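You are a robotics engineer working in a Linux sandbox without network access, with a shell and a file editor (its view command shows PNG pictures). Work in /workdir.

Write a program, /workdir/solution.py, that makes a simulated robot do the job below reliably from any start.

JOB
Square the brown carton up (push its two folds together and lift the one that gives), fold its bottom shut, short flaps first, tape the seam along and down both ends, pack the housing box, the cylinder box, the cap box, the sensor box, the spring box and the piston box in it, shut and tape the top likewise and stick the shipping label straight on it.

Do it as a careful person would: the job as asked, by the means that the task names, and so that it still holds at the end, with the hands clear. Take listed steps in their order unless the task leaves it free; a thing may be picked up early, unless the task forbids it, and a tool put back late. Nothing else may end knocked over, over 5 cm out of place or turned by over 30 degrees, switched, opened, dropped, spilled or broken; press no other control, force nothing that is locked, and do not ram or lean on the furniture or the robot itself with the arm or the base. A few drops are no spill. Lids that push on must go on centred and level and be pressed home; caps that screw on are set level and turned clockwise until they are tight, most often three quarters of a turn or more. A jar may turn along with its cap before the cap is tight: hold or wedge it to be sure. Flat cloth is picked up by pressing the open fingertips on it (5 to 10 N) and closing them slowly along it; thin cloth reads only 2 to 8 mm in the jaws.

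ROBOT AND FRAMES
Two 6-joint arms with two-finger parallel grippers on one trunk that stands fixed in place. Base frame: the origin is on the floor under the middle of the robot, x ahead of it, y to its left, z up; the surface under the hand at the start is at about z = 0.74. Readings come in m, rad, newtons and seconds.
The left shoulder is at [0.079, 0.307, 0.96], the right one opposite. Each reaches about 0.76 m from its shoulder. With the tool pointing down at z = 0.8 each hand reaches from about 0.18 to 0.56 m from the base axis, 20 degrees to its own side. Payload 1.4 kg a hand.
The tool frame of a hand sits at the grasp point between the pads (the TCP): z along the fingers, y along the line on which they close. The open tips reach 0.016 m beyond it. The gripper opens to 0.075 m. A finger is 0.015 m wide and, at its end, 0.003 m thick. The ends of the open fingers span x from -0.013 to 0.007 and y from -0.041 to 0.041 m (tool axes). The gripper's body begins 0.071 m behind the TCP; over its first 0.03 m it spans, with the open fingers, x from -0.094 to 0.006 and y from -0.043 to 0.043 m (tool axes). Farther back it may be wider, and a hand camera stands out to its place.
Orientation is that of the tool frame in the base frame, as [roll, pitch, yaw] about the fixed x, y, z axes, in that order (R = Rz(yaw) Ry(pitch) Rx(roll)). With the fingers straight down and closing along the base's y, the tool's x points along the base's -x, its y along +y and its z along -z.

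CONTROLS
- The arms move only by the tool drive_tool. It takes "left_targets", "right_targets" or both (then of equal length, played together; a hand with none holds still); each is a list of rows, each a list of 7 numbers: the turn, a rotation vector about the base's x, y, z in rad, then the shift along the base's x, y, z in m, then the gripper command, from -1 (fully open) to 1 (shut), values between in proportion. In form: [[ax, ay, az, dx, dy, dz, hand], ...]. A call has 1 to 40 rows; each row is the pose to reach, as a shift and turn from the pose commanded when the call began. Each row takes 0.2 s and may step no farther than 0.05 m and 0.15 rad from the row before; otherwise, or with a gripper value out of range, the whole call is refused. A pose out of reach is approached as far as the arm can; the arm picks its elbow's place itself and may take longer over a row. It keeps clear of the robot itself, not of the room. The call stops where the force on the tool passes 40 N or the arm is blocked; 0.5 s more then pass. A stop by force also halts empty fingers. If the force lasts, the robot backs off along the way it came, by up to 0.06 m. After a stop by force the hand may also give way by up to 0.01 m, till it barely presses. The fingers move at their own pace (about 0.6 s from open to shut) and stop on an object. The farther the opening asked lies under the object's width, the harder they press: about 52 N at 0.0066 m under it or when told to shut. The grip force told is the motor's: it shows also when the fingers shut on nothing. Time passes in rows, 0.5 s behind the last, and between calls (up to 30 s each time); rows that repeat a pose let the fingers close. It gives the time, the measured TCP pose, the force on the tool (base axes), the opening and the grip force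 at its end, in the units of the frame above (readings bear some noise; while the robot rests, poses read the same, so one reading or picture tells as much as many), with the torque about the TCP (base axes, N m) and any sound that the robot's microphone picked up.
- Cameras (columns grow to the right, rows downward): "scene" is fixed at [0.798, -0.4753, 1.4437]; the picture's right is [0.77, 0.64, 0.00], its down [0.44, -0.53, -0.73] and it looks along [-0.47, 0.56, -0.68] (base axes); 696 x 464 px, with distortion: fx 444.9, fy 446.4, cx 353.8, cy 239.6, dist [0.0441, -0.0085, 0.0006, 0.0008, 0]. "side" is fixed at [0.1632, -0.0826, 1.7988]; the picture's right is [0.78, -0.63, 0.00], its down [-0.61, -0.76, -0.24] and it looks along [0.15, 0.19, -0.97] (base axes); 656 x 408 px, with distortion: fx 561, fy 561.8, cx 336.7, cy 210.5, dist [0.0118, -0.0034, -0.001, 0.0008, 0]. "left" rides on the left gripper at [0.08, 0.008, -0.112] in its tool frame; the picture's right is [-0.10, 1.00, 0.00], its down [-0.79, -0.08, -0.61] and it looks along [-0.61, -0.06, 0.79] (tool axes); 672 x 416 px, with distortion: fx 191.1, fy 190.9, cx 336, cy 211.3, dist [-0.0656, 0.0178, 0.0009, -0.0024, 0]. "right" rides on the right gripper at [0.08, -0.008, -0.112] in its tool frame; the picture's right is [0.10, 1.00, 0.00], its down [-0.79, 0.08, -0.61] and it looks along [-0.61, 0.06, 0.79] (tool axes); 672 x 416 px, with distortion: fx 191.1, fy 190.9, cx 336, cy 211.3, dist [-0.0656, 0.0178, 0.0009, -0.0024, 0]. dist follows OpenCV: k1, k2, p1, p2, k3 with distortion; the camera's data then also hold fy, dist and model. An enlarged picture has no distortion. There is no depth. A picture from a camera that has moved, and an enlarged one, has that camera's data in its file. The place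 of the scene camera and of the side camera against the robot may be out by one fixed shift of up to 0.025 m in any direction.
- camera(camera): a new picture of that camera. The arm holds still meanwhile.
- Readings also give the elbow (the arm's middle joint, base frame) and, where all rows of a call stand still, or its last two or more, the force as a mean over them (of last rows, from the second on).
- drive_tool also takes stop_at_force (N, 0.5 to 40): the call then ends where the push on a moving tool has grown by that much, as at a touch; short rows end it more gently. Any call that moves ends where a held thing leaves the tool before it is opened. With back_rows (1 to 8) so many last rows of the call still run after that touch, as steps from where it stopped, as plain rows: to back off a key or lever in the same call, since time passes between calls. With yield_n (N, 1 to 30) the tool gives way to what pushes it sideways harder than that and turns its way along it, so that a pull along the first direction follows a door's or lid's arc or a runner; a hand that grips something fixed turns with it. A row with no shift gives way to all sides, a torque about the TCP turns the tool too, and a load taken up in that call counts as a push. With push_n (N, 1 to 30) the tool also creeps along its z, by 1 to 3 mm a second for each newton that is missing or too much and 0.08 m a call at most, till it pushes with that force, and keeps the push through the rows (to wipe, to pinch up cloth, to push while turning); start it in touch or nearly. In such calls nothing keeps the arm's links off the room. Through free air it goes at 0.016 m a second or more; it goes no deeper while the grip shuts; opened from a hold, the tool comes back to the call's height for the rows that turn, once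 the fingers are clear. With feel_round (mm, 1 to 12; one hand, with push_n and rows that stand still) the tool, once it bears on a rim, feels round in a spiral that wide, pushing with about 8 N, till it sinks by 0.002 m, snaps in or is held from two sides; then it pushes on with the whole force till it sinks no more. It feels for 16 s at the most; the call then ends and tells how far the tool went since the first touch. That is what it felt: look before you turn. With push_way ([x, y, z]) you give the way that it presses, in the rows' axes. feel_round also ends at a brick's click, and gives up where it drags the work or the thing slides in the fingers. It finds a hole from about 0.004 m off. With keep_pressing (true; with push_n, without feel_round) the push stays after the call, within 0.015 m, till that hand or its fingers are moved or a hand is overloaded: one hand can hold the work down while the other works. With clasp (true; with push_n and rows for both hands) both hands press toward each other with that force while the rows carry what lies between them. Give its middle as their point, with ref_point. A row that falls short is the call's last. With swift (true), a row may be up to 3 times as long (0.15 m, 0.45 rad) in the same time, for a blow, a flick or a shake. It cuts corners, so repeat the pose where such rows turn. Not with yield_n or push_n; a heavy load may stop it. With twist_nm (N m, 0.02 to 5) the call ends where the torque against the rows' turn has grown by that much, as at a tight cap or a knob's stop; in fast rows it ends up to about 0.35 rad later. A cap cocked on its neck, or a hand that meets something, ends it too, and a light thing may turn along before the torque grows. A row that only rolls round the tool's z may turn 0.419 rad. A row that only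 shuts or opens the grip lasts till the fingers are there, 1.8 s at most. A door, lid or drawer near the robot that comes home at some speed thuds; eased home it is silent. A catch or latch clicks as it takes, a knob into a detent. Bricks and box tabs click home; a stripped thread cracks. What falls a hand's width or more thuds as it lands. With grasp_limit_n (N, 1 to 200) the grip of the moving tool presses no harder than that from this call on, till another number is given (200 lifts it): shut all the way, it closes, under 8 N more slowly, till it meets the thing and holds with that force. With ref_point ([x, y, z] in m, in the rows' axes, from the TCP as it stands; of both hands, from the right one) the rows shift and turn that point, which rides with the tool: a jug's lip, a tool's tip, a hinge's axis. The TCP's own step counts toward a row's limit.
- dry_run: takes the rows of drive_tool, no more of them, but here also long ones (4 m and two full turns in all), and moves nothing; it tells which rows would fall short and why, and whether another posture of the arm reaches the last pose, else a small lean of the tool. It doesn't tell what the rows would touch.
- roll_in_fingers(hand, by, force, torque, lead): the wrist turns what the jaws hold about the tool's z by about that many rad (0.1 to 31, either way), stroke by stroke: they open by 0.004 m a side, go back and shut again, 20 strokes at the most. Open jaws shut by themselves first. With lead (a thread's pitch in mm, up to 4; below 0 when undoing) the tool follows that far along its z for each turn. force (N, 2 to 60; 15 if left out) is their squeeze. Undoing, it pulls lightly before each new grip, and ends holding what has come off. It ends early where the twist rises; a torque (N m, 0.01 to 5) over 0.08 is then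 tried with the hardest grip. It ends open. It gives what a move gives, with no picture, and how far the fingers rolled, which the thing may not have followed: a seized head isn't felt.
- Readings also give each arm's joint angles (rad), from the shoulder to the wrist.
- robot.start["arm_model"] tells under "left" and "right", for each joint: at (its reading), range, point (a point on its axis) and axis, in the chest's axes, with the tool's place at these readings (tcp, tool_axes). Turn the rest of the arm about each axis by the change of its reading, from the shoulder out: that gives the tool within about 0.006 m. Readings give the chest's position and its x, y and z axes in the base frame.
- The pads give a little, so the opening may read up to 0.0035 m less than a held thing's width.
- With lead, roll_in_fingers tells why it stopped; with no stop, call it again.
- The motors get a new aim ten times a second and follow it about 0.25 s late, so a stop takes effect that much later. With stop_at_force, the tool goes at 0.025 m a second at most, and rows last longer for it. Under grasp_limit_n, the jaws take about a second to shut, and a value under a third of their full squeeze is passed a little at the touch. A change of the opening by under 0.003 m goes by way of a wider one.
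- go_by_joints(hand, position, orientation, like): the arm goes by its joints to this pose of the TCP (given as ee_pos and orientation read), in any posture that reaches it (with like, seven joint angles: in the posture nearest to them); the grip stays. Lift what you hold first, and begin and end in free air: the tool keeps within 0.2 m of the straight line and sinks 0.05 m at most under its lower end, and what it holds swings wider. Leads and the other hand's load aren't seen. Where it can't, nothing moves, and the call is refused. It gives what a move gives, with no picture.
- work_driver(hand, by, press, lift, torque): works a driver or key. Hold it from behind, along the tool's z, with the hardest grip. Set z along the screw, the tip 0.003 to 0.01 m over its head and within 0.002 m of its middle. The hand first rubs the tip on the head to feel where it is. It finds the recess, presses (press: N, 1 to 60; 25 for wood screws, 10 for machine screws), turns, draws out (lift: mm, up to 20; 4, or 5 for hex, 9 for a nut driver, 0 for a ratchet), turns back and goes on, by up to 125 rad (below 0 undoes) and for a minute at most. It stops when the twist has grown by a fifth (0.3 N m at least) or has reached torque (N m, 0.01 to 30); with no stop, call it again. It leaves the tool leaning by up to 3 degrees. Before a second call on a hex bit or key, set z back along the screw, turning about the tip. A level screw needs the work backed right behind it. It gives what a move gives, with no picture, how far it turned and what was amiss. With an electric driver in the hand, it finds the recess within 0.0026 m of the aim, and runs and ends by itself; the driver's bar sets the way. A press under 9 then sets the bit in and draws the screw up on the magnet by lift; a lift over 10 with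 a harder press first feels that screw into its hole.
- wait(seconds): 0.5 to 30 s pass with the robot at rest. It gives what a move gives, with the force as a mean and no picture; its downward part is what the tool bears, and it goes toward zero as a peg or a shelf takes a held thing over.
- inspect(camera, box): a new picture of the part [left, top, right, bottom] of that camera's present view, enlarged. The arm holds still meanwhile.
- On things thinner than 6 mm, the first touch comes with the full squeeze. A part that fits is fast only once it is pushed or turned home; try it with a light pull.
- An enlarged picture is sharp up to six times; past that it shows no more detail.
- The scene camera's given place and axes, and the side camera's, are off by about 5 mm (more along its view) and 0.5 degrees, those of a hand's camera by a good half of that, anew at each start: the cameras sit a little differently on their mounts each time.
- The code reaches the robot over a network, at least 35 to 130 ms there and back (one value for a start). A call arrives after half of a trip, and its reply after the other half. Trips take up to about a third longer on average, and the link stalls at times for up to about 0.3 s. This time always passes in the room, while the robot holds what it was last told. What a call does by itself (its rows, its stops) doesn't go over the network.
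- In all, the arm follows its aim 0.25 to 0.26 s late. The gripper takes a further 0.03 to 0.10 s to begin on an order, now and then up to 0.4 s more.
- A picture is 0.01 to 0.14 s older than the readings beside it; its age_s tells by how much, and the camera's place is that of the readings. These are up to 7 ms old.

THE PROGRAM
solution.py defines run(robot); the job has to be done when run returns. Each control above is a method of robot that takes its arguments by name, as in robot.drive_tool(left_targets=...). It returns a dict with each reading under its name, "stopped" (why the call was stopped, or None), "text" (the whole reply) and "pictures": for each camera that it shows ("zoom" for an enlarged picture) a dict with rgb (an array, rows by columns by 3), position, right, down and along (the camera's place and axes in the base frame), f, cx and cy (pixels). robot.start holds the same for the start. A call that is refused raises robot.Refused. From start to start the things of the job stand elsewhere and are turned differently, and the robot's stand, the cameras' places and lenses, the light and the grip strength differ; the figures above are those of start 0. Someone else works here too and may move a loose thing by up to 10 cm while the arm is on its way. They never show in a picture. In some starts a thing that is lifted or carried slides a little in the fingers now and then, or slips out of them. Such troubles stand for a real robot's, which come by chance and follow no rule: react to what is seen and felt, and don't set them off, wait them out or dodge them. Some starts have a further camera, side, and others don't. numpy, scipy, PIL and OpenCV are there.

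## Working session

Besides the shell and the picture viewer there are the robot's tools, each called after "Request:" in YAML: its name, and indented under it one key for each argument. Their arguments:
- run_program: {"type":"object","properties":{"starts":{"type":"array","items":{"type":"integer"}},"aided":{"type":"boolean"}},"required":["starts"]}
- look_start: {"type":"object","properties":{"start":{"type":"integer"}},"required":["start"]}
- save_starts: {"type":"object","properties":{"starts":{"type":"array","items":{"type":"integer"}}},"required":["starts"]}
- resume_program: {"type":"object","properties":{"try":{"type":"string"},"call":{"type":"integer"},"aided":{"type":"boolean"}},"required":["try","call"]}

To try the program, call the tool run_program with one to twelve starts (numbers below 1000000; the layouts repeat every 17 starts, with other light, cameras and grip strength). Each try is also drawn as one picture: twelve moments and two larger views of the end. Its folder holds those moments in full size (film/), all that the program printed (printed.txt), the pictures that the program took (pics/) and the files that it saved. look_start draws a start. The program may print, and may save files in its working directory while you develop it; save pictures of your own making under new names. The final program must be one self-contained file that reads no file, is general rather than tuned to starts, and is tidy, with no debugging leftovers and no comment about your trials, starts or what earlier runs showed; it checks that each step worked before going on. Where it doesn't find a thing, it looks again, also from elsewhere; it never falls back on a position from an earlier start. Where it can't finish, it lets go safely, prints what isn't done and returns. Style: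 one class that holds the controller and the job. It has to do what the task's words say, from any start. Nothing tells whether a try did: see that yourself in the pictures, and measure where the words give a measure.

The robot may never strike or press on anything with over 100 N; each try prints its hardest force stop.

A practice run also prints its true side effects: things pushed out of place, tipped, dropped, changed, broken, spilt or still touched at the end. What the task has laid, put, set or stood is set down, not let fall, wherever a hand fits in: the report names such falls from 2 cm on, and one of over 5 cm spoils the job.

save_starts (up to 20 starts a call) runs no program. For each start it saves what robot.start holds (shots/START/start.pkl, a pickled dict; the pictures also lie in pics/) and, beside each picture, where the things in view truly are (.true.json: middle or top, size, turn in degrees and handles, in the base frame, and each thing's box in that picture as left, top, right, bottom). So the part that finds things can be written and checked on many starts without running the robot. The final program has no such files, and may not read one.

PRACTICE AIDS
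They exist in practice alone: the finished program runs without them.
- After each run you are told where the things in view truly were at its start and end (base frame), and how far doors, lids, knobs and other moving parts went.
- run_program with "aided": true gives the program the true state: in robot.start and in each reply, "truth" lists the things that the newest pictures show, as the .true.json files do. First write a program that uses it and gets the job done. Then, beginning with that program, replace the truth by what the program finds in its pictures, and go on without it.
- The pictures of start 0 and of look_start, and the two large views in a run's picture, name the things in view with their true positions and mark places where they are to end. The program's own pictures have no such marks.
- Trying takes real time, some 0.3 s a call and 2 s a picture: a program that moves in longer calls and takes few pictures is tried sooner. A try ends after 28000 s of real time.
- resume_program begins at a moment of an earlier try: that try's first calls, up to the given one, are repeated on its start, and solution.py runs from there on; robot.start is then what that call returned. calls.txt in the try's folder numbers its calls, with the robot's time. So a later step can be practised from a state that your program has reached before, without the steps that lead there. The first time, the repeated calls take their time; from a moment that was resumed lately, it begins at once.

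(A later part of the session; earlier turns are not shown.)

```bash
cd /workdir; grep -n "def " src/h_carton.py src/e_moves.py; sed -n 1,140p src/h_carton.py
```

```text
src/h_carton.py:4:    def refind(self, views, model, guess, spread, screens, widely):
src/h_carton.py:14:    def fit_carton(self, views, carton, widely):
src/h_carton.py:15:        def shaped(x):
src/h_carton.py:24:    def merit(self, views, carton, share):
src/h_carton.py:30:    def see(self):
src/h_carton.py:52:    def update(self, name, views, widely=False):
src/h_carton.py:61:    def approach(self, step):
src/h_carton.py:63:        def room(hand):
src/h_carton.py:70:    def steps_for(self, recipe, site, without=("carton",)):
src/h_carton.py:76:    def begin(self, recipe, *changes):
src/h_carton.py:91:    def perform(self, recipe, *changes):
src/h_carton.py:96:    def site_for(self, recipes, enough):
src/h_carton.py:105:    def fingertip(self, hand):
src/h_carton.py:109:    def span(self):
src/h_carton.py:112:    def square_up(self):
src/h_carton.py:143:    def stand_up(self):
src/h_carton.py:149:    def splay(self):
src/h_carton.py:155:    def tuck_bottom(self):
src/h_carton.py:166:    def lay_down(self):
src/h_carton.py:171:    def turn_upright(self):
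src/h_carton.py:176:    def tow(self, recipes, liked, reserved=()):
src/h_carton.py:184:    def make_room(self, recipes, liked, reserved=(), anyway=False):
src/h_carton.py:189:    def tuck_top(self):
src/h_carton.py:197:    def locate(self, name):
src/h_carton.py:209:    def take(self, name, recipe):
src/h_carton.py:235:    def set_down(self, name, place, steps):
src/h_carton.py:244:    def true_grasp(self, hand, parts, grasp):
src/h_carton.py:248:        def changed(x):
src/h_carton.py:251:        def model(x):
src/h_carton.py:260:    def gun_grasp(self):
src/h_carton.py:263:    def handy_place(self, place):
src/h_carton.py:265:        def room(there):
src/h_carton.py:270:    def fetch_gun(self):
src/h_carton.py:289:    def seal(self, end):
src/h_carton.py:315:    def room_for_gun(self):
src/h_carton.py:320:    def tape(self):
src/h_carton.py:341:    def tape_profile(self, views):
src/h_carton.py:357:    def put_gun_back(self):
src/h_carton.py:374:    def pack(self, name):
src/h_carton.py:396:    def lay_label(self):
src/h_carton.py:413:        def model(x):
src/h_carton.py:427:    def press_label(self):
src/e_moves.py:4:def leaning(along, away, x):
src/e_moves.py:9:def watching(height, yaw, hands):
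src/e_moves.py:11:    def steps(*choice):
src/e_moves.py:23:def carrying(take, give, shift, friction=0.0):
src/e_moves.py:25:    def steps(*choice):
src/e_moves.py:39:def pressing():
src/e_moves.py:41:    def steps(*choice):
src/e_moves.py:42:        def both(height, force, **how):
src/e_moves.py:55:def on_folds(raised, aside, *leans):
src/e_moves.py:57:    def tip(side, x, z, force):
src/e_moves.py:61:    def left(back=0.0, up=0.0, force=ZERO):
src/e_moves.py:64:    def right(angle, radius=0.15, push=0):
src/e_moves.py:70:def squaring(raised=0.0):
src/e_moves.py:72:    def steps(aside, spare, *leans):
src/e_moves.py:89:def squaring_on(corner):
src/e_moves.py:91:    def steps(aside, spare, *leans):
src/e_moves.py:103:def clasping(point):
src/e_moves.py:105:    def steps(*leans):
src/e_moves.py:106:        def both(spare, up=0.0, **how):
src/e_moves.py:117:def rolling(depth, height, near, above, middle=0.0):
src/e_moves.py:125:    def steps(*leans):
src/e_moves.py:139:def pinching(corner):
src/e_moves.py:141:    def steps(*leans):
src/e_moves.py:142:        def both(height, opening, **how):
src/e_moves.py:153:def overbending(corner):
src/e_moves.py:155:    def steps(*leans):
src/e_moves.py:166:def tucking(centre, deepest):
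src/e_moves.py:168:    def on_flap(side, lean, angle, force, up):
src/e_moves.py:176:    def steps(*leans):
src/e_moves.py:177:        def both(angle, force=0, up=0.0, **how):
src/e_moves.py:187:def on_far_flap(centre, x, along, angle=0, opening=0, up=0.0, force=ZERO, torque=ZERO):
src/e_moves.py:194:def towing(centre, bent=0):
src/e_moves.py:196:    def steps(x, along):
src/e_moves.py:203:def splaying(centre, side):
src/e_moves.py:205:    def steps(x, along):
src/e_moves.py:218:def hoisting(corner=88):
src/e_moves.py:220:    def steps(x, along, first):
src/e_moves.py:221:        def at(tilt, opening=0, above=0.0, back=0.0, by=ZERO):
src/e_moves.py:235:def dangling():
src/e_moves.py:237:    def steps(x, along, _):
src/e_moves.py:247:def holding_down(centre, x, along, force, angle=90, tilt=0, opening=0.05):
src/e_moves.py:259:def on_near_flap(centre, x, along, away, yaw, angle, force=0, up=0.0):
src/e_moves.py:267:def folding_near(near, backing):
src/e_moves.py:273:def shutting_bottom(bent=0):
src/e_moves.py:275:    def steps(x, along, right_x, *right):
src/e_moves.py:276:        def far(angle, backing=0.0):
src/e_moves.py:292:def pressing_shut(centre, along, near):
src/e_moves.py:302:def shutting_top(bent=0):
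src/e_moves.py:308:    def steps(along, hold_along, low_away, high_away, rim_x, rim_yaw, *right):
src/e_moves.py:309:        def far(angle):
src/e_moves.py:312:        def edge(share, x, y, yaw, height, force=0):
src/e_moves.py:317:        def on_rim(angle, force=0, up=0.0):
src/e_moves.py:337:def shutting_again(centre, bent):
src/e_moves.py:339:    def steps(along, *right):
src/e_moves.py:356:def holding(load, grasp, point, rot, at=ZERO, force=ZERO):
src/e_moves.py:363:def taking(hand, held, width, opening):
src/e_moves.py:372:def taking_gun(grasp=GUN_GRASP):
src/e_moves.py:377:def handle_grasps(stance):
src/e_moves.py:383:def fetching_gun(stance, grasp):
src/e_moves.py:385:    def steps(lean):
src/e_moves.py:394:def tipping_gun(stance, grasp):
src/e_moves.py:396:    def steps(tipped, *place):
src/e_moves.py:412:def taping(centre, grasp=GUN_GRASP):
src/e_moves.py:417:    def steps(hold_x, hold_along, skew, back_x, back_y, back_along, back_away, back_yaw):
src/e_moves.py:418:        def roll(x, z, tilt, along=0, up=0, **how):
src/e_moves.py:423:        def back(y, along=0):
src/e_moves.py:460:def box_load(name):
src/e_moves.py:466:def box_grasp(name, lean=0, pitch=0):
src/e_moves.py:471:def taking_box(name):
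src/e_moves.py:473:    def steps(*leans):
src/e_moves.py:480:def laying(stance):
src/e_moves.py:486:    def steps(along, away):
src/e_moves.py:487:        def at(angle):
src/e_moves.py:499:def stowing(name, slid=ZERO):
src/e_moves.py:504:    def steps(tilt):
src/e_moves.py:505:        def at(x, y, z, along=0, force=0):
src/e_moves.py:530:def label_load(pinch):
src/e_moves.py:535:def on_label(middle, pinch, back=0.0, up=0.0, opening=0, load=NO_LOAD):
src/e_moves.py:541:def taking_label(pinch):
src/e_moves.py:550:def labelling(pinch):
src/e_moves.py:560:def dabbing():
src/e_moves.py:562:    def steps(along):
src/e_moves.py:563:        def at(x, opening, up, force=0):

    # ------------------------------------------------------------ working on the carton

    def refind(self, views, model, guess, spread, screens, widely):
        """Fits a model that begins with x, y and yaw, seeking it round about if need be: numbers and share."""
        found = [fit(views, model, guess, spread, screens=screens)[::2]]
        middle = np.mean([part.pos for part in model(guess)], 0)
        for view in best_views(views, middle, 0.15, 2) if widely and found[0][1] < 0.72 else ():
            for _, *place in search([view], lambda *site: model(np.r_[site, guess[3:]]), guess[:2], 0.14,
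                                    guess[2] + np.arange(-48, 49, 8), screens, 0.01)[:3]:
                found.append(fit(views, model, np.r_[place, guess[3:]], spread, screens=screens)[::2])
        return max(found, key=lambda result: result[1] + 0.12 * (result is found[0]))

    def fit_carton(self, views, carton, widely):
        def shaped(x):
            return carton._replace(site=x[:3], corner=x[3], upper=x[4:])

        spread = np.r_[PLACE_DOUBT, 0.5 if carton.lower or carton.corner < 5 else 8,
                       np.where(np.abs(carton.upper) < 10, 2, 12)]
        x, share = self.refind(views, lambda x: shaped(x).parts(), np.r_[carton.site, carton.corner, carton.upper],
                               spread, self.obstacles(["carton", "board"])[1:], widely)
        return shaped(x), share

    def merit(self, views, carton, share):
        """How well a state of the carton explains the views: by its outline, what it covers and its inner edges."""
        parts, others = carton.parts(), self.obstacles(["carton"])[1:]
        return share + sum(cover(view, parts, others, self.carton.centre()) / 0.02
                           + inner_edges(view, parts, others) / 330 for view in views)

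    def see(self):
        """Looks at the carton with all cameras: it is in one of the `outcomes`, and in the first if held down."""
        self.outcomes = self.outcomes or (self.carton,)
        states = self.outcomes[:1] if self.aims["left"].force.any() else self.outcomes
        self.carton = states[0]
        x, y, height = self.carton.centre()
        site, idle = vec(x, y, self.carton.site[2]), [hand for hand in HANDS if not self.busy(hand)]
        self.approach(*at_site(site, self.steps_for(watching(height, site[2], idle), site, ())))
        views = self.watch(states[0].centre(), 0.27) + [self.look(hand) for hand in idle]
        for widely in (False, True):
            carton, share = max((self.fit_carton(views, state, widely) for state in states),
                                key=lambda seen: self.merit(views, *seen))
            if share > 0.72:
                break
        if share < 0.5:
            raise RuntimeError("the carton is not as it should be")
        self.carton, self.outcomes = carton, ()
        for name in ("gun", "board"):
            if name in self.places:
                self.update(name, views)
        return views

    def update(self, name, views, widely=False):
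        """Corrects a thing's place by the views; tells whether they show it."""
        place, share = max((self.refind(views, lambda x: THINGS[name].model(*x), self.places[name] + (0, 0, by),
                                        PLACE_DOUBT, self.obstacles([name, "board"])[1:], widely)
                            for by in ((0, 90) if name in BLOCKS else (0,))), key=lambda found: found[1])
        if share > 0.65:
            self.places[name] = place
        return share > 0.65

    def approach(self, step):
        """Takes the hands to a step, first the one that would be in the other's way."""
        def room(hand):
            other = OTHER[hand]
            return self.clearance(self.body(hand, getattr(step, hand)), self.body(other, self.aims[other]), STAND)

        for hand in sorted(aims_of(step), key=room, reverse=True):
            self.travel(hand, getattr(step, hand))

    def steps_for(self, recipe, site, without=("carton",)):
        plan = self.plan([recipe], site, without)
        if plan.margin < -0.02:
            raise RuntimeError("there is no room to work")
        return plan.steps[0]

    def begin(self, recipe, *changes):
        """Goes to a recipe's first step, checks from there where the carton is, and gives the steps at that site.

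        Each of the `changes` tells how the carton may be after them.
        """
        steps = self.steps_for(recipe, self.carton.site)
        self.park(*set(HANDS) - set(aims_of(steps[0])))
        self.approach(at_site(self.carton.site, steps)[0])
        views = self.watch(self.carton.centre(), 0.27) + [self.look(hand) for hand in aims_of(steps[0])]
        seen, share = self.fit_carton(views, self.carton, False)
        if share < 0.45 or np.linalg.norm(seen.centre() - self.carton.centre()) > 0.015:
            raise RuntimeError("the carton has moved")
        self.carton, self.outcomes = seen, (*(seen._replace(**change) for change in changes), seen)
        return at_site(seen.site, steps)

    def perform(self, recipe, *changes):
        """Goes through a recipe and looks what has come of it."""
        self.move(*self.begin(recipe, *changes))
        self.see()

    def site_for(self, recipes, enough):
        """A better site for these recipes than the carton's own, or None if that has room enough."""
        here = min(self.plan(recipes, self.carton.site).margin,
                   *self.footing(rim_balls(self.carton), planes(self.obstacles(["carton"])), self.carton.site))
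        if here > enough:
            return None
        there = self.plan(recipes, self.carton.site, roaming=self.carton)
        return there.site if there.margin > here + 0.005 else None

    def fingertip(self, hand):
        pos, rot = self.true_pose(hand)
        return pos + rot @ CORNER

    def span(self):
        return np.linalg.norm(self.fingertip("left") - self.fingertip("right"))

    def square_up(self):
        changes = [{"corner": corner} for corner in (88, 62, 35)]
        if self.carton.corner > 12:
            self.perform(squaring_on(self.carton.corner), *changes)
            return
        for enough in (0.004, -0.002, -0.006):
            site = self.site_for([squaring(), hoisting()], enough)
            if site is None:
                break
            self.perform(carrying(pressing(), pressing(), seen_from(self.carton.site, site), 1.8), {"site": site})
        steps = self.begin(squaring(self.raised), *changes)
        touch, push, lift, finish = steps[:3], steps[3:7], steps[7:9], steps[9:]
        self.move(*touch)
        for hand in HANDS:
            self.errors[hand][14] += np.clip(TABLE - self.fingertip(hand)[2], -0.004, 0.004)
        self.move(*push)
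        flat = self.span()
        if flat < LENGTH + WIDTH - 0.028:
            self.raised -= 0.002
            raise RuntimeError("a fingertip slipped off its fold")
        for harder in (1.05, 1.2, 1.35):
            self.move(Step(*(aim._replace(force=harder * aim.force) for aim in lift[0][:2]), 0.008, 2), lift[1])
            if flat - self.span() > 0.004:
                break
        if not 0.004 < flat - self.span() < 0.045:
            self.move(lift[0], *push[::-1], touch[1])
            self.raised += 0.0015
            raise RuntimeError("the carton did not open")
        self.move(*finish)
```

```bash
cd /workdir; sed -n 1,102p src/e_moves.py; cat src/i_job.py; sed -n 140,150p src/h_carton.py
```

```text
# ---------------------------------------------------------------- recipes
# In the frame of the carton's site x runs along the carton to the right and y away from the robot.

def leaning(along, away, x):
    """A tool that points down, then by one angle along x and by another away from the robot."""
    return turn(X, away) @ frame(sin(along) * X - cos(along) * Z, x=x)


def watching(height, yaw, hands):
    """Each hand turns its camera to the end of the carton on its own side."""
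    def steps(*choice):
        aims = {}
        for hand, (around, above, distance, roll) in zip(hands, np.reshape(choice, (-1, 4))):
            back = SIDE[hand] * cos(above) * heading(around) + sin(above) * Z
            rot = frame(-back, x=Z) @ turn(Z, -SIDE[hand] * roll) @ turn(Y, 10)
            aims[hand] = touching(height * Z + distance * back, rot, WIDE, at=EYE)
        return [Step(**aims)]

    return Recipe(steps, [choice for hand in hands for choice in (
        (-120, np.clip(-90 - 20 * SIDE[hand] - yaw, -55, 55), 120), (25, 42, 55), (0.3, 0.38, 0.48), (-20, 70, 120))])


def carrying(take, give, shift, friction=0.0):
    """Takes hold as one recipe says, goes to another site and lets go as another says, backwards."""
    def steps(*choice):
        first, last = take.steps(*choice), give.steps(*choice)
        way = first[-1:]
        for share in np.linspace(0, 1, 4 + int(abs(shift[2]) / 15))[1:]:
            aims = {hand: blend(aim, getattr(last[-1], hand), share) for hand, aim in aims_of(first[-1]).items()}
            for hand, aim in aims_of(*at_site(share * shift, [Step(**aims)])).items():
                aims[hand] = aim._replace(force=aim.force + friction * unit(aim.pos - getattr(way[-1], hand).pos))
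            way.append(Step(**aims, pace=0.01, hold=2 * int(share)))
        return first + way[1:] + at_site(shift, [later._replace(**aims_of(step), grips=None)
                                                 for step, later in zip(last[::-1], last[-1:] + last[::-1])])

    return Recipe(steps, take.choices)


def pressing():
    """Both hands press on the flat carton, so that it slides along with them."""
    def steps(*choice):
        def both(height, force, **how):
            return Step(*(touching(vec(x, y, TABLE + height), leaning(along, away, heading(yaw)), 0, -force * Z)
                          for x, y, along, away, yaw in (choice[:5], choice[5:])), **how)

        return [both(0.1, 0), both(0.025, 0), both(0.008, 4, pace=0.005, hold=1)]

    return Recipe(steps, [(-0.08, -0.05, 0.02), (-0.04, 0, 0.04), (-15, 15, 35), (-10, 10, 40), (-150, -90, -30),
                          (0.13, 0.19, 0.23), (-0.04, 0, 0.04), (-35, -15, 15), (-10, 10, 40), (-150, -90, -30)])


SQUARING_CHOICES = [(-0.025, -0.005, 0.02), (0.005, 0.011, 0.012), (2, 7, 35), (2, 7, 35)]


def on_folds(raised, aside, *leans):
    """Functions for the aims of the shut fingertips: the left at its fold, the right on the arc of the other."""
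    def tip(side, x, z, force):
        return touching(vec(x, aside, TABLE + z), leaning(-32 * side, leans[side > 0], -Y - 0.22 * side * X), 0,
                        force, CORNER)

    def left(back=0.0, up=0.0, force=ZERO):
        return tip(-1, -END - back, 0.0025 + up, force)

    def right(angle, radius=0.15, push=0):
        return tip(1, 0.111 + radius * cos(angle), 0.0084 + raised + radius * sin(angle), -push * X)

    return left, right


def squaring(raised=0.0):
    """The fingertips push the folds together, level with the creases; the right one lifts its fold over."""
    def steps(aside, spare, *leans):
        left, right = on_folds(raised, aside, *leans)
        beside = right(0, 0.152 + spare)
        return [Step(left(spare, 0.1), shifted(beside, 0.1 * Z)), Step(left(spare, 0.02), shifted(beside, 0.02 * Z)),
                Step(left(spare, -0.003, -5 * Z), shifted(beside, -0.008 * Z, force=-5 * Z), 0.004, 1),
                Step(left(spare, 0.002), beside, 0.004), Step(left(0.002), right(0, 0.155), 0.004, exact=True),
                Step(left(-0.005), right(0, 0.146), 0.004),
                *(Step(left(0, 0, push * X - min(push, 5) * Z), right(angle, 0.15 - angle / 25000, push), 0.008)
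                  for angle, push in ((0, 16), (12, 16), (25, 13), (45, 6), (60, 4), (80, 3), (105, 2))),
                Step(left(0.01, 0.05), right(108, 0.145)), Step(left(0.12, 0.2)),
                *(Step(None, right(angle, radius), 0.008, hold) for angle, radius, hold in
                  ((125, 0.143, 0), (148, 0.143, 8), (138, 0.153, 0), (120, 0.158, 0), (100, 0.164, 0),
                   (75, 0.172, 0), (65, 0.21, 0)))]

    return Recipe(steps, SQUARING_CHOICES)


def squaring_on(corner):
    """Goes on with a carton that has opened only to this angle: the right hand pushes on the wall below the fold."""
    def steps(aside, spare, *leans):
        left, right = on_folds(0, aside, *leans)
        beside, backing = shifted(right(0.7 * corner), 0.015 * X), left(0, 0, vec(4, 0, -5))
        return [Step(left(spare, 0.1), shifted(beside, 0.08 * Z)), Step(left(spare, 0.002), beside, 0.01, exact=True),
                Step(left(), right(0.7 * corner, 0.14), 0.005), Step(backing, right(max(corner, 50), 0.125, 4), 0.006),
                *(Step(backing, right(angle, radius, push), 0.006, hold) for angle, radius, push, hold in
                  ((80, 0.12, 3, 0), (112, 0.12, 3, 15), (85, 0.13, 0, 0), (50, 0.15, 0, 0))),
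                Step(left(spare, 0.002), pace=0.01), Step(left(0.12, 0.2), right(60, 0.21))]

    return Recipe(steps, SQUARING_CHOICES)


    # ------------------------------------------------------------ the job

    def undone(self):
        """The stages that are still to do, by how the carton was last seen: words and action."""
        done, carton = self.done, self.carton or Carton(ZERO)
        turned, long_flaps_bent = carton.lower > 0, max(carton.upper[1::2]) > 12
        return [(words, action) for words, action, finished in (
            ("find the things", self.survey, "survey" in done),
            ("square the carton up", self.square_up, carton.corner > 58 or not carton.lying),
            ("stand it on end", self.stand_up, turned or not carton.lying),
            ("fold the short bottom flaps", self.tuck_bottom, turned or long_flaps_bent or min(carton.upper[::2]) > 80),
            ("shut and tape the bottom", partial(self.seal, "bottom"), "bottom" in done),
            ("lay the carton down", self.lay_down, turned),
            ("turn it upright", self.turn_upright, turned and not carton.lying),
            *((f"pack the {name} box", partial(self.pack, name), name in done) for name in BOXES),
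            ("fold the short top flaps", self.tuck_top, turned and (long_flaps_bent or min(carton.upper[::2]) > 50)),
            ("shut and tape the top", partial(self.seal, "top"), "top" in done),
            ("lay the label on", self.lay_label, "laid" in done),
            ("press the label down", self.press_label, "pressed" in done)) if not finished]

    def let_go(self):
        """Takes the force off both hands and draws them back; they keep only what they carry."""
        eased, back = {}, {}
        for hand, aim in self.aims.items():
            here = Aim(*self.true_pose(hand), aim.opening, load=aim.load)
            if aim.load.name and (self.opening(hand) > 0.012 or aim.load.name == "label"):
                eased[hand], back[hand] = here, shifted(here, np.clip(1.0 - here.pos[2], 0.02, 0.12) * Z)
            else:
                self.lost_at = here.pos if aim.load.name else self.lost_at
                opening = min(self.opening(hand) + 0.008, WIDE) if aim.opening == 0 else aim.opening
                eased[hand] = here._replace(opening=opening, load=NO_LOAD)
                back[hand] = shifted(eased[hand], 0.015 * Z - 0.05 * here.rot[:, 2])
            if min(self.margins([Step(**{hand: back[hand]})], STAND)) < -0.012:
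                back[hand] = eased[hand]
        self.move(Step(**eased, pace=0.01, hold=3), Step(**back, pace=0.01))

    def recover(self):
        """After trouble: frees the hands, puts the gun back and looks at the carton anew."""
        self.let_go()
        if self.aims["right"].load.name == "gun":
            self.put_gun_back()
        self.park(*HANDS)
        if "survey" in self.done:
            self.see()

    def attempt(self, action):
        """Tells whether an action went through without trouble."""
        try:
            action()
        except (RuntimeError, self.robot.Refused) as trouble:
            print("Trouble:", trouble)
            self.retries += 1
            return False
        return True

    def work(self):
        tries, sound = Counter(), True
        while sound and (stages := self.undone()) and tries[stages[0][0]] < TRIES:
            words, action = stages[0]
            self.retries = tries[words]
            tries[words] += 1
            sound = any(self.attempt(each) for each in (action, self.recover, self.recover, self.recover))
        if not sound:
            self.attempt(self.let_go)
        if self.aims["left"].load.name:
            self.attempt(partial(self.set_down, *self.taken))
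        self.attempt(partial(self.park, *HANDS))
        if self.undone():
            print("Not done:", ", ".join(words for words, _ in self.undone()))


def run(robot):
    Packer(robot).work()
        self.move(*finish)
        self.see()

    def stand_up(self):
        site = self.plan([tucking(TABLE + RIM, 170), pinching(90), dangling()], TUCKING_SITE,
                         roaming=self.carton._replace(lying=False)).site
        self.perform(carrying(hoisting(self.carton.corner), dangling(), seen_from(self.carton.site, site)),
                     {"site": site, "lying": False})

    def splay(self):
        """Bends back long flaps that lean inward, since the short flaps would jam against their ends."""
```

```bash
cd /workdir; cat tools/lg.sh; grep -vE "camera|inspect" runs/110_start217/log.txt | cut -c1-260 | head -120
```

```text
# lg.sh RUN from to [width]
awk -v a=$2 -v b=$3 '/^#/{n=substr($1,2)+0} /^===/{n=$4+0} n>=a&&n<=b' /workdir/runs/$1/log.txt | grep -v "look_ro\|^===\|fit.W" | sed 's/; the commanded pose is now the measured one//;s/out of reach, approached as far as the arm can: row [0-9]* //' | uniq | cut -c1-${4:-170}
#2 look_ro R 
#4 look_ro R 
#6 look_ro Re[1 0 -4]F[-6 -6 -3] 
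#8 look_ro R 
#9 look_ro R 
#11 look_ro R 
#13 look_ro R 
#15 look_ro RF[-4 1 -4] 
#17 look_ro R 
#19 look_ro R 
#20 look_ro R 
#23 look_ro LF[-4 7 -4] 
#25 look_ro L 
#27 look_ro L 
#29 look_ro L 
#30 look_ro L 
#32 look_ro LF[-5 3 1] 
#34 look_ro L 
#36 look_ro L 
#38 look_ro L 
#40 look_ro L 
#41 look_ro L 
err  car[-5 1 0] boa[-5 6 1] hou[-5 4 -1] cyl[-5 3 -1] cap[-5 4 0] spr[-6 2 1] pis[-6 2 0] sen[-4 3 -1] gun[37 -39 -109] lab[-8 2 0]
=== survey call 45 t=128 real=130 cpu=19
   plan squarin hoistin m12 [409 65 -94] 32s
   fit4 0.85 [435 42 -99] c2 [2 1 -2 1] err[0 0 0 0]
#52 perform LF[-5 2 -2] RF[-5 -1 -2] carton[420 63 742 -94 0]
   fit4 0.90 [415 64 -94] c3 [2 2 1 -1] err[1 -1 0 0]
   fit4 0.89 [415 64 -94] c3 [2 2 1 -1] err[1 -1 0 0]
   fit4 0.88 [415 64 -94] c2 [2 2 2 -1] err[1 -1 0 0]
#65 square_ Le[-7 5 -4]F[0 1 6] op0.3 Re[11 13 26]F[-2 0 16] 
   touch left -4.2
   touch right 26.6
#66 square_ L op0.3 Re[8 7 14] 
#67 square_ L op0.3 Re[15 13 23]F[0 2 8] 
#68 square_ L op0.3 Re[22 19 32]F[1 2 11] 
#69 square_ LF[-4 -1 0] op0.3 Re[29 25 41]F[0 2 16] 
#70 square_ Le[-24 -50 18] op0.3 Re[-7 53 33] carton[412 33 742 -91 0]
   span272 [-61.7 -26.3 20.1] [208.8 -16.3 41.3]
FAIL square_up RuntimeError('a fingertip slipped off its fold') square_up:2004
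=== fail70 call 70 t=208 real=235 cpu=34
#71 let_go L R 
#72 park L gun[401 -360 769 -95 0]
   fit4 0.59 [406 34 -91] c10 [3 6 1 -1] err[0 -1 10 0]
   fit4 0.88 [407 34 -91] c3 [5 3 1 -2] err[1 -2 1 0]
=== recover79 call 79 t=233 real=258 cpu=37
   plan squarin hoistin m12 [433 64 -98] 6s
   fit4 0.83 [406 34 -91] c3 [5 3 1 -1] err[0 -1 1 0]
#86 perform L R carton[443 58 742 -99 0]
#88 approac R gun[398 -358 769 -93 0]
   fit4 0.89 [438 58 -99] c3 [5 4 1 -1] err[1 -2 1 0]
   fit4 0.88 [438 58 -99] c3 [5 4 1 -2] err[1 -2 1 0]
   fit4 0.87 [437 58 -99] c3 [5 2 2 -1] err[0 -2 1 0]
#99 square_ Le[-7 4 -1]F[-2 1 8] Re[5 9 29]F[-3 -5 21] 
   touch left -1.3
   touch right 27.2
#100 square_ L Re[7 6 18]F[0 -2 6] carton[443 62 742 -98 0]
#101 square_ L Re[16 13 29]F[0 1 11] 
#102 square_ Re[26 22 39]F[1 2 13] 
#103 square_ Re[36 30 50]F[1 3 17] 
#104 square_ Le[-41 -31 4]F[0 7 2] Re[1 51 35] carton[413 31 743 -93 0]
   span290 [-76.7 -40.9 6.3] [210.2 -13.4 41.0]
FAIL square_up RuntimeError('a fingertip slipped off its fold') square_up:2004
=== fail104 call 104 t=294 real=324 cpu=49
#105 let_go L R carton[410 25 742 -92 0] label[556 -289 815 -72 0]
#106 park L gun[396 -362 769 -96 0]
#113 feeder[581 -281 777 -72 0]
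   fit4 0.47 [405 46 -92] c3 [6 3 1 -3] err[1 20 0 0]
   fit4W 0.53 [404 24 -92] c14 [5 4 2 1] err[0 0 16 0]
   fit4W 0.79 [404 24 -92] c3 [6 3 1 -3] err[0 -2 1 0]
=== recover113 call 113 t=321 real=358 cpu=60
   plan squarin hoistin m8 [408 66 -91] 11s
   fit4 0.71 [404 26 -92] c3 [7 3 -1 1] err[0 -1 1 0]
#120 perform Le[-3 -2 1]F[-4 1 -2] R 
#125 carton[413 52 742 -91 0]
   fit4 0.77 [407 52 -91] c3 [5 7 1 -1] err[0 -1 0 0]
   fit4 0.78 [407 52 -91] c3 [5 7 1 -1] err[0 -1 0 0]
   fit4 0.74 [407 52 -91] c3 [4 4 1 -1] err[0 -2 1 0]
#133 square_ Le[-6 3 4] Re[5 3 -1]  !! stopped in row 16 (right hand): the force on the tool passed its limit at 40 N (the readings are from after the stop); the commanded pose is now the measured on
FAIL square_up RuntimeError('stopped in row 16 (right hand): the force on the tool passed its limit at 40 N (the readings are from after the stop); the commanded pose is now the measured one') square_up:1997 move:1443 drive:46 drive1:49
=== fail133 call 133 t=387 real=437 cpu=72
#134 let_go LF[6 1 -2] Re[0 -5 -6] gun[384 -351 769 -96 0]
   fit4 0.47 [407 53 -91] c10 [4 7 2 -3] err[0 0 10 0]
   fit4 0.78 [407 54 -91] c2 [5 2 1 -3] err[0 -1 0 0]
=== recover145 call 145 t=421 real=475 cpu=75
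   fit4 0.74 [407 52 -91] c3 [5 2 1 -2] err[0 -2 0 0]
#152 square_ Le[-8 3 1]F[-1 1 8] Re[-4 -6 -6]F[-3 -1 7] 
   touch left 0.8
   touch right -9.3
#153 square_ L R 
#154 square_ L 
#155 square_ Le[-25 -39 8]F[-4 2 0] Re[-19 55 28] carton[398 16 745 -86 1]
   span281 [-74.2 -28.8 10.1] [205.9 -24.5 32.8]
FAIL square_up RuntimeError('a fingertip slipped off its fold') square_up:2004
=== fail155 call 155 t=450 real=506 cpu=79
#156 let_go L R carton[396 15 742 -85 0]
#157 park L gun[381 -351 769 -93 0]
   fit4 0.78 [390 14 -86] c2 [7 3 0 -2] err[0 -2 0 -1]
=== recover165 call 165 t=479 real=537 cpu=82
   plan squarin hoistin m5  9s
   plan squarin hoistin m9 [396 68 -93] 24s
   fit4 0.79 [390 14 -86] c3 [6 4 1 -2] err[0 -3 1 -1]
#173 perform LF[0 1 -4] R carton[408 63 742 -94 0]
   fit4 0.79 [402 63 -94] c3 [6 3 1 1] err[0 -2 1 0]
#181 approac RF[-4 0 0] gun[374 -347 769 -90 0]
   fit4 0.90 [402 62 -94] c3 [5 2 1 0] err[0 -2 0 0]
#186 square_ Le[-7 5 0]F[-2 2 9] Re[-7 -4 0]F[-2 -2 11] 
   touch left -0.1
   touch right -5.7
#187 square_ L R 
#188 square_ Le[-4 -5 0]F[0 13 4] Re[-4 6 1]F[-1 -13 -2] 
   span363 [-107.8 -2.5 2.1] [255.2 -2.9 3.3]
#189 square_ Le[-4 -4 -1]F[1 10 4] Re[8 -2 5]F[-2 -13 1] carton[411 64 763 -92 11]
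   span364 [-109.6 -2.6 1.7] [247.2 9.7 70.7]
#190 square_ Le[-4 -3 -1]F[1 12 4] Re[7 -1 5]F[0 -12 1] 
   span364 [-110.4 -2.7 1.7] [246.6 8.6 70.2]
#191 square_ Le[-4 -3 -1]F[-4 8 3] Re[8 0 7]F[5 -15 0] 
   span364 [-110.6 -2.8 1.7] [246.0 9.4 71.9]
   span364 [-110.6 -2.8 1.7] [246.0 9.4 71.9]
#192 square_ L R carton[407 63 742 -94 0]
```

```bash
cd /workdir; cat src/g_survey.py; grep -E "^err" runs/110_start*/log.txt runs/104_start*/log.txt | cut -c1-200; ls tools; ls runs/110_start217 runs/110_start217/pics | head -70
```

```text
    # ------------------------------------------------------------ survey

    def survey(self):
        """Finds the things, and from many views of them the errors of the arms and cameras."""
        for camera, picture in self.cameras.items():
            self.develop(camera, picture)
        self.carton, self.places = None, {}
        views = self.look_round(OVER_MIDDLE + OVER_SIDE)
        for hand in HANDS:
            self.find_mount(hand, [view for view in views if view["camera"] == hand])
        for middle in patches(mosaic(views, "card", 0.01), 0.24, self.haunt("carton"), 1):
            found = (self.find("carton", [view], np.linalg.norm(FLOOR - middle, axis=2) < 0.3, 0.72)[0]
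                     for view in best_views(views, vec(*middle, TABLE), 0.22, 8))
            self.places.update(islice((("carton", place) for place in found if place is not None), 1))
        if not self.places:
            raise RuntimeError("the flat carton was not found")
        self.calibrate(views)
        for swing in (None, -0.7, -1.2, 0.3):
            if swing and len(self.places) < len(SOUGHT):
                self.map_table(views)
                views += self.look_round([(swing, 0.1, 1.6, 1.3, 1.57, 0)])
            for name in SOUGHT:
                if name not in self.places and (place := self.find(name, views, self.haunt(name))[0]) is not None:
                    self.places[name] = place
        if len(self.places) < len(SOUGHT):
            raise RuntimeError("not found: " + ", ".join(name for name in SOUGHT if name not in self.places))
        self.calibrate(views)
        for view in views:
            if view["camera"] == "side" and view["share"] < 0.5:
                self.cameras.pop("side", None)
        self.map_table(views)
        self.gun_place = self.handy_place(self.places["gun"])
        self.done.add("survey")

    def look_round(self, postures):
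        """Views from the fixed cameras, and from the idle hands in those of the postures that have room."""
        views, idle = [], [hand for hand in HANDS if not self.busy(hand)]
        self.park(*idle[:-1])
        for hand in reversed(idle):
            for posture in postures:
                aim = self.aim_at(hand, posture)._replace(opening=WIDE)
                own, other = self.body(hand, aim), self.body(OTHER[hand], self.aims[OTHER[hand]])
                if self.clearance(own, other, STAND) > -0.01 and gap(own.hand, planes(self.obstacles())) > 0.015:
                    self.travel(hand, aim)
                    views.append(self.look(hand))
            self.park(hand)
        return views + [self.look(camera) for camera in self.cameras if camera not in HANDS]

    def find_mount(self, hand, views):
        """Sets the place of a hand's camera by the last 60 pixels of each open finger, dark in all its views."""
        view, errors = views[0], self.errors[hand]
        grey = np.median([each["rgb"].mean(2) for each in views], 0)
        pos, rot = self.true_pose(hand, view["read"])
        tips = pos + np.array([FINGERTIP, FINGERTIP * (1, -1, 1)]) @ rot.T
        seen = []
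        for pixel in project(view, tips):
            patch = cv2.resize(cv2.getRectSubPix(grey, (41, 41), pixel.tolist()), None, fx=8, fy=8)
            blobs = cv2.connectedComponents(np.uint8(patch < np.percentile(patch, (2, 60)).mean()))[1]
            topmost = np.argwhere(blobs == blobs.flat[patch.argmin()])[:60 * 8 ** 2]
            seen.append(pixel + (topmost.mean(0)[::-1] + 0.5) / 8 - 20.5)

        def residuals(shift):
            pose = self.camera_pose(view, np.r_[errors[:6], shift, errors[9:]])
            return np.r_[(project(view, tips, pose) - seen).ravel() / 0.3, shift / 0.004]

        errors[6:9] = least_squares(residuals, np.zeros(3), np.full(3, 1e-4))

    def calibrate(self, views):
        """Takes in one view after another, refining the cameras' errors and the things' places together."""
        doubts = {**{name: ARM_DOUBT if name in HANDS else CAMERA_DOUBT for name in self.errors},
                  **{name: PLACE_DOUBT for name in self.places}, "view": VIEW_DOUBT}
        ends = np.cumsum([len(doubt) for doubt in doubts.values()])
        slots = {name: slice(end - len(doubts[name]), end) for name, end in zip(doubts, ends)}
        state = np.concatenate([*self.errors.values(), *self.places.values(), np.zeros(6)])
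        prior = np.diag(np.concatenate(list(doubts.values())) ** 2)
        covariance = prior.copy()
        reaches = (0.015, 0.008, 0.004) if len(self.places) > 1 else (0.05, 0.04, 0.025, 0.012, 0.006)

        def model(x):
            return [part for name in self.places for part in THINGS[name].model(*x[slots[name]])]

        def pose_of(x):
            pos, rot = self.camera_pose(view, x[slots[view["camera"]]])
            return pos + x[-6:-3], from_rotvec(x[-3:]) @ rot

        for view in views:
            state[-6:], covariance[-6:], covariance[:, -6:] = 0, prior[-6:], prior[:, -6:]
            if view["camera"] not in HANDS:
                view["pose"], parts = view["given"], model(state)
                seen = search([view], lambda *by: [part._replace(pos=part.pos + by) for part in parts], ZERO[:2],
                              0.054, [0])[0]
                state[slots[view["camera"]]] = np.r_[-seen[1:], ZERO]
            x, narrowed, view["share"] = fit([view], model, state, covariance, reaches, pose_of=pose_of)
            view["maps"].clear()
            if view["share"] > 0.5:
                state, covariance = x, (narrowed + narrowed.T) / 2
        self.places = {name: state[slots[name]] for name in self.places}
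        self.carton = flat_carton(*self.places["carton"])
        self.errors = {name: state[slots[name]] for name in self.errors}
        for view in views:
            view["pose"] = self.camera_pose(view, self.errors[view["camera"]])

    def haunt(self, name, anywhere=False):
        """The region of FLOOR in which to seek a thing; boxes are on the board, unless they may be `anywhere`."""
        left, right = (np.linalg.norm(FLOOR - SHOULDER[hand][:2], axis=2) for hand in HANDS)
        region = left < 0.62 if name in BOXES and anywhere else np.minimum(left, right) < 0.7
        if "board" in self.places and not anywhere:
            region &= footprint(board_parts(*self.places["board"])) == (name in BOXES)
        return region & ~footprint(self.obstacles([name, "board"])[1:])

    def map_table(self, views):
        """Maps how far each spot is from the rim of the table, and from walls and tall things."""
        def square(size):
            return np.ones((size, size), np.uint8)

        bare = cv2.medianBlur((mosaic(views, "table", 0) > 0.5).astype(np.uint8), 5)
        top = cv2.morphologyEx(bare | footprint(self.obstacles()[1:], 0.01), cv2.MORPH_CLOSE, square(13))
        top = cv2.morphologyEx(top, cv2.MORPH_OPEN, square(5))
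        ray = FLOOR / (np.linalg.norm(FLOOR, axis=2, keepdims=True) + 1e-9)
        nearer = sum(on_floor(top, FLOOR * share) for share in np.linspace(0, 1, 40)) > 0
        farther = sum(on_floor(top, FLOOR + ray * step) for step in np.linspace(0, 0.8, 40)) > 0
        round_robot = (FLOOR[..., 0] < 0.3) & (np.abs(FLOOR[..., 1]) < np.where(top.any(0), 0.47, 0.43))
        round_gun = footprint(self.obstacles(set(THINGS) - {"gun"})[1:], 0.04)
        room = top | farther & ~nearer | round_robot | round_gun
        room = cv2.dilate(cv2.morphologyEx(room, cv2.MORPH_CLOSE, square(5)), square(3))
        self.table, self.room = depth_within(top), depth_within(room)
runs/110_start197/log.txt:err  car[-2 0 0] boa[0 7 0] hou[0 2 0] cyl[0 1 -1] cap[0 2 0] spr[0 1 0] pis[-1 2 0] sen[-1 1 0] gun[-1 1 0] lab[-4 2 0]
runs/110_start203/log.txt:err  car[-14 1 0] boa[-16 6 1] hou[-15 2 1] cyl[-17 4 1] cap[-15 2 0] spr[-15 2 0] pis[-15 4 1] sen[-15 3 0] gun[-12 2 0] lab[-14 3 0]
runs/110_start214/log.txt:err  car[-2 1 0] boa[-2 7 0] hou[-2 3 0] cyl[-2 2 -1] cap[-2 3 0] spr[-3 1 0] pis[-3 2 0] sen[-2 2 0] gun[-1 2 0] lab[-4 3 0]
runs/110_start216/log.txt:err  car[-7 5 0] boa[-5 10 0] hou[-7 7 0] cyl[-6 8 1] cap[-7 7 0] spr[-7 5 1] pis[-7 6 -1] sen[-7 7 0] gun[-6 6 0] lab[-8 6 0]
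runs/110_start217/log.txt:err  car[-5 1 0] boa[-5 6 1] hou[-5 4 -1] cyl[-5 3 -1] cap[-5 4 0] spr[-6 2 1] pis[-6 2 0] sen[-4 3 -1] gun[37 -39 -109] lab[-8 2 0]
runs/110_start218/log.txt:err  car[15 1 1] boa[15 6 1] hou[14 3 0] cyl[14 4 0] cap[14 3 1] spr[16 3 -1] pis[14 5 1] sen[14 4 1] gun[16 2 0] lab[13 3 0]
runs/110_start219/log.txt:err  car[12 1 0] boa[12 4 1] hou[9 1 1] cyl[9 2 1] cap[10 2 1] spr[10 1 -1] pis[11 4 1] sen[9 3 1] gun[13 2 0] lab[12 3 0]
runs/110_start220/log.txt:err  car[-14 0 0] boa[-16 6 1] hou[-15 1 1] cyl[-16 4 1] cap[-14 1 0] spr[-15 0 -1] pis[-15 3 0] sen[-15 5 0] gun[-13 1 0] lab[-14 2 0]
runs/110_start221/log.txt:err  car[0 7 0] boa[-1 12 0] hou[-1 10 0] cyl[0 9 -1] cap[-2 9 0] spr[-2 5 -1] pis[-1 8 0] sen[-1 8 0] gun[2 9 0] lab[0 9 0]
runs/110_start222/log.txt:err  car[5 -2 0] boa[9 3 -1] hou[7 -1 -1] cyl[7 1 -1] cap[8 1 -1] spr[8 1 1] pis[8 4 -1] sen[8 2 0] gun[2 0 -1] lab[1 -1 0]
runs/104_start187/log.txt:err  car[0 7 0] boa[-1 12 0] hou[-2 10 0] cyl[-1 9 0] cap[-2 9 0] spr[-3 5 0] pis[-2 8 0] sen[-2 7 0] gun[4 8 0] lab[2 9 0]
runs/104_start188/log.txt:err  car[4 -1 1] boa[6 4 0] hou[5 0 -1] cyl[4 0 0] cap[5 2 0] spr[5 2 0] pis[5 4 0] sen[5 2 0] gun[4 -1 0] lab[2 -1 0]
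runs/104_start194/log.txt:err  car[-19 -6 0] boa[-13 -3 0] hou[-14 -4 0] cyl[-15 -5 0] cap[-14 -3 0] spr[-17 -4 2] pis[-17 -4 0] sen[-15 -4 -1] gun[-21 -5 0] lab[-22 -5 -1]
runs/104_start197/log.txt:err  car[-2 0 0] boa[0 7 0] hou[0 2 0] cyl[0 1 -1] cap[0 2 0] spr[0 1 0] pis[-1 2 0] sen[-1 1 0] gun[-2 1 0] lab[-4 1 0]
runs/104_start199/log.txt:err  car[-6 6 0] boa[-6 11 1] hou[-7 7 1] cyl[-7 8 0] cap[-7 7 0] spr[-7 5 1] pis[-7 7 0] sen[-7 8 0] gun[-3 6 0] lab[-5 7 0]
runs/104_start200/log.txt:err  car[-4 4 1] boa[-8 9 1] hou[-8 8 0] cyl[-7 7 0] cap[-8 7 1] spr[-10 4 2] pis[-8 4 1] sen[-7 6 -1] gun[-1 4 0] lab[-4 7 0]
runs/104_start201/log.txt:err  car[14 0 0] boa[16 6 0] hou[13 2 1] cyl[14 4 0] cap[13 2 0] spr[15 2 -3] pis[15 4 0] sen[14 4 0] gun[13 1 0] lab[10 2 0]
runs/104_start202/log.txt:err  car[13 3 0] boa[11 6 1] hou[9 4 1] cyl[8 5 1] cap[10 4 1] spr[11 4 -1] pis[10 6 2] sen[10 6 1] gun[15 3 1] lab[14 5 0]
runs/104_start203/log.txt:err  car[-14 1 0] boa[-15 6 1] hou[-14 2 1] cyl[-16 5 1] cap[-14 2 0] spr[-15 2 0] pis[-15 4 1] sen[-15 5 0] gun[-12 2 0] lab[-13 3 0]
runs/104_start208/log.txt:err  car[-4 0 -1] boa[0 4 0] hou[1 1 -1] cyl[15 -3 -4] cap[1 2 -1] spr[1 1 -1] pis[-1 1 0] sen[0 1 0] gun[-6 1 0] lab[-8 2 -1]
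cal.py
col.py
col2.py
drys.py
ed.py
ends.py
fake.py
fric.py
gaps.py
grasps.py
gunfit.py
gunlat.py
lag.py
last.sh
lay.py
lg.sh
lint.py
maps.py
mock.py
mont.py
piv.py
pl.py
reg.py
res.py
res.sh
resurvey.py
rol.py
s1.py
s2.py
sees.py
stiff.py
sum.py
sweep.py
synth.py
views.py
vz.py
whole.py
why.py
runs/110_start217:
calls.txt
end.png
film
film.png
fit113_13.jpg
fit113_14.jpg
fit113_15.jpg
fit113_16.jpg
fit113_17.jpg
fit113_18.jpg
fit113_19.jpg
fit113_20.jpg
fit119_21.jpg
fit126_22.jpg
fit126_23.jpg
fit132_24.jpg
fit145_25.jpg
fit145_26.jpg
fit145_27.jpg
fit145_28.jpg
fit151_29.jpg
fit165_30.jpg
fit165_31.jpg
fit165_32.jpg
fit165_33.jpg
fit172_34.jpg
fit179_35.jpg
fit179_36.jpg
fit185_37.jpg
fit203_38.jpg
fit203_39.jpg
fit203_40.jpg
fit203_41.jpg
fit51_1.jpg
fit58_2.jpg
fit58_3.jpg
fit64_4.jpg
fit79_5.jpg
fit79_6.jpg
fit79_7.jpg
fit79_8.jpg
fit85_9.jpg
fit92_10.jpg
fit92_11.jpg
fit98_12.jpg
job.py
log.txt
pics
printed.txt
rec.pkl
solution.py
state_fail104.pkl
state_fail133.pkl
state_fail155.pkl
state_fail194.pkl
state_fail70.pkl
state_park-left-right.pkl
state_recover113.pkl
state_recover145.pkl
state_recover165.pkl
state_recover203.pkl
state_recover79.pkl
state_survey.pkl

runs/110_start217/pics:
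000_left.json
000_left.png
000_right.json
000_right.png
```

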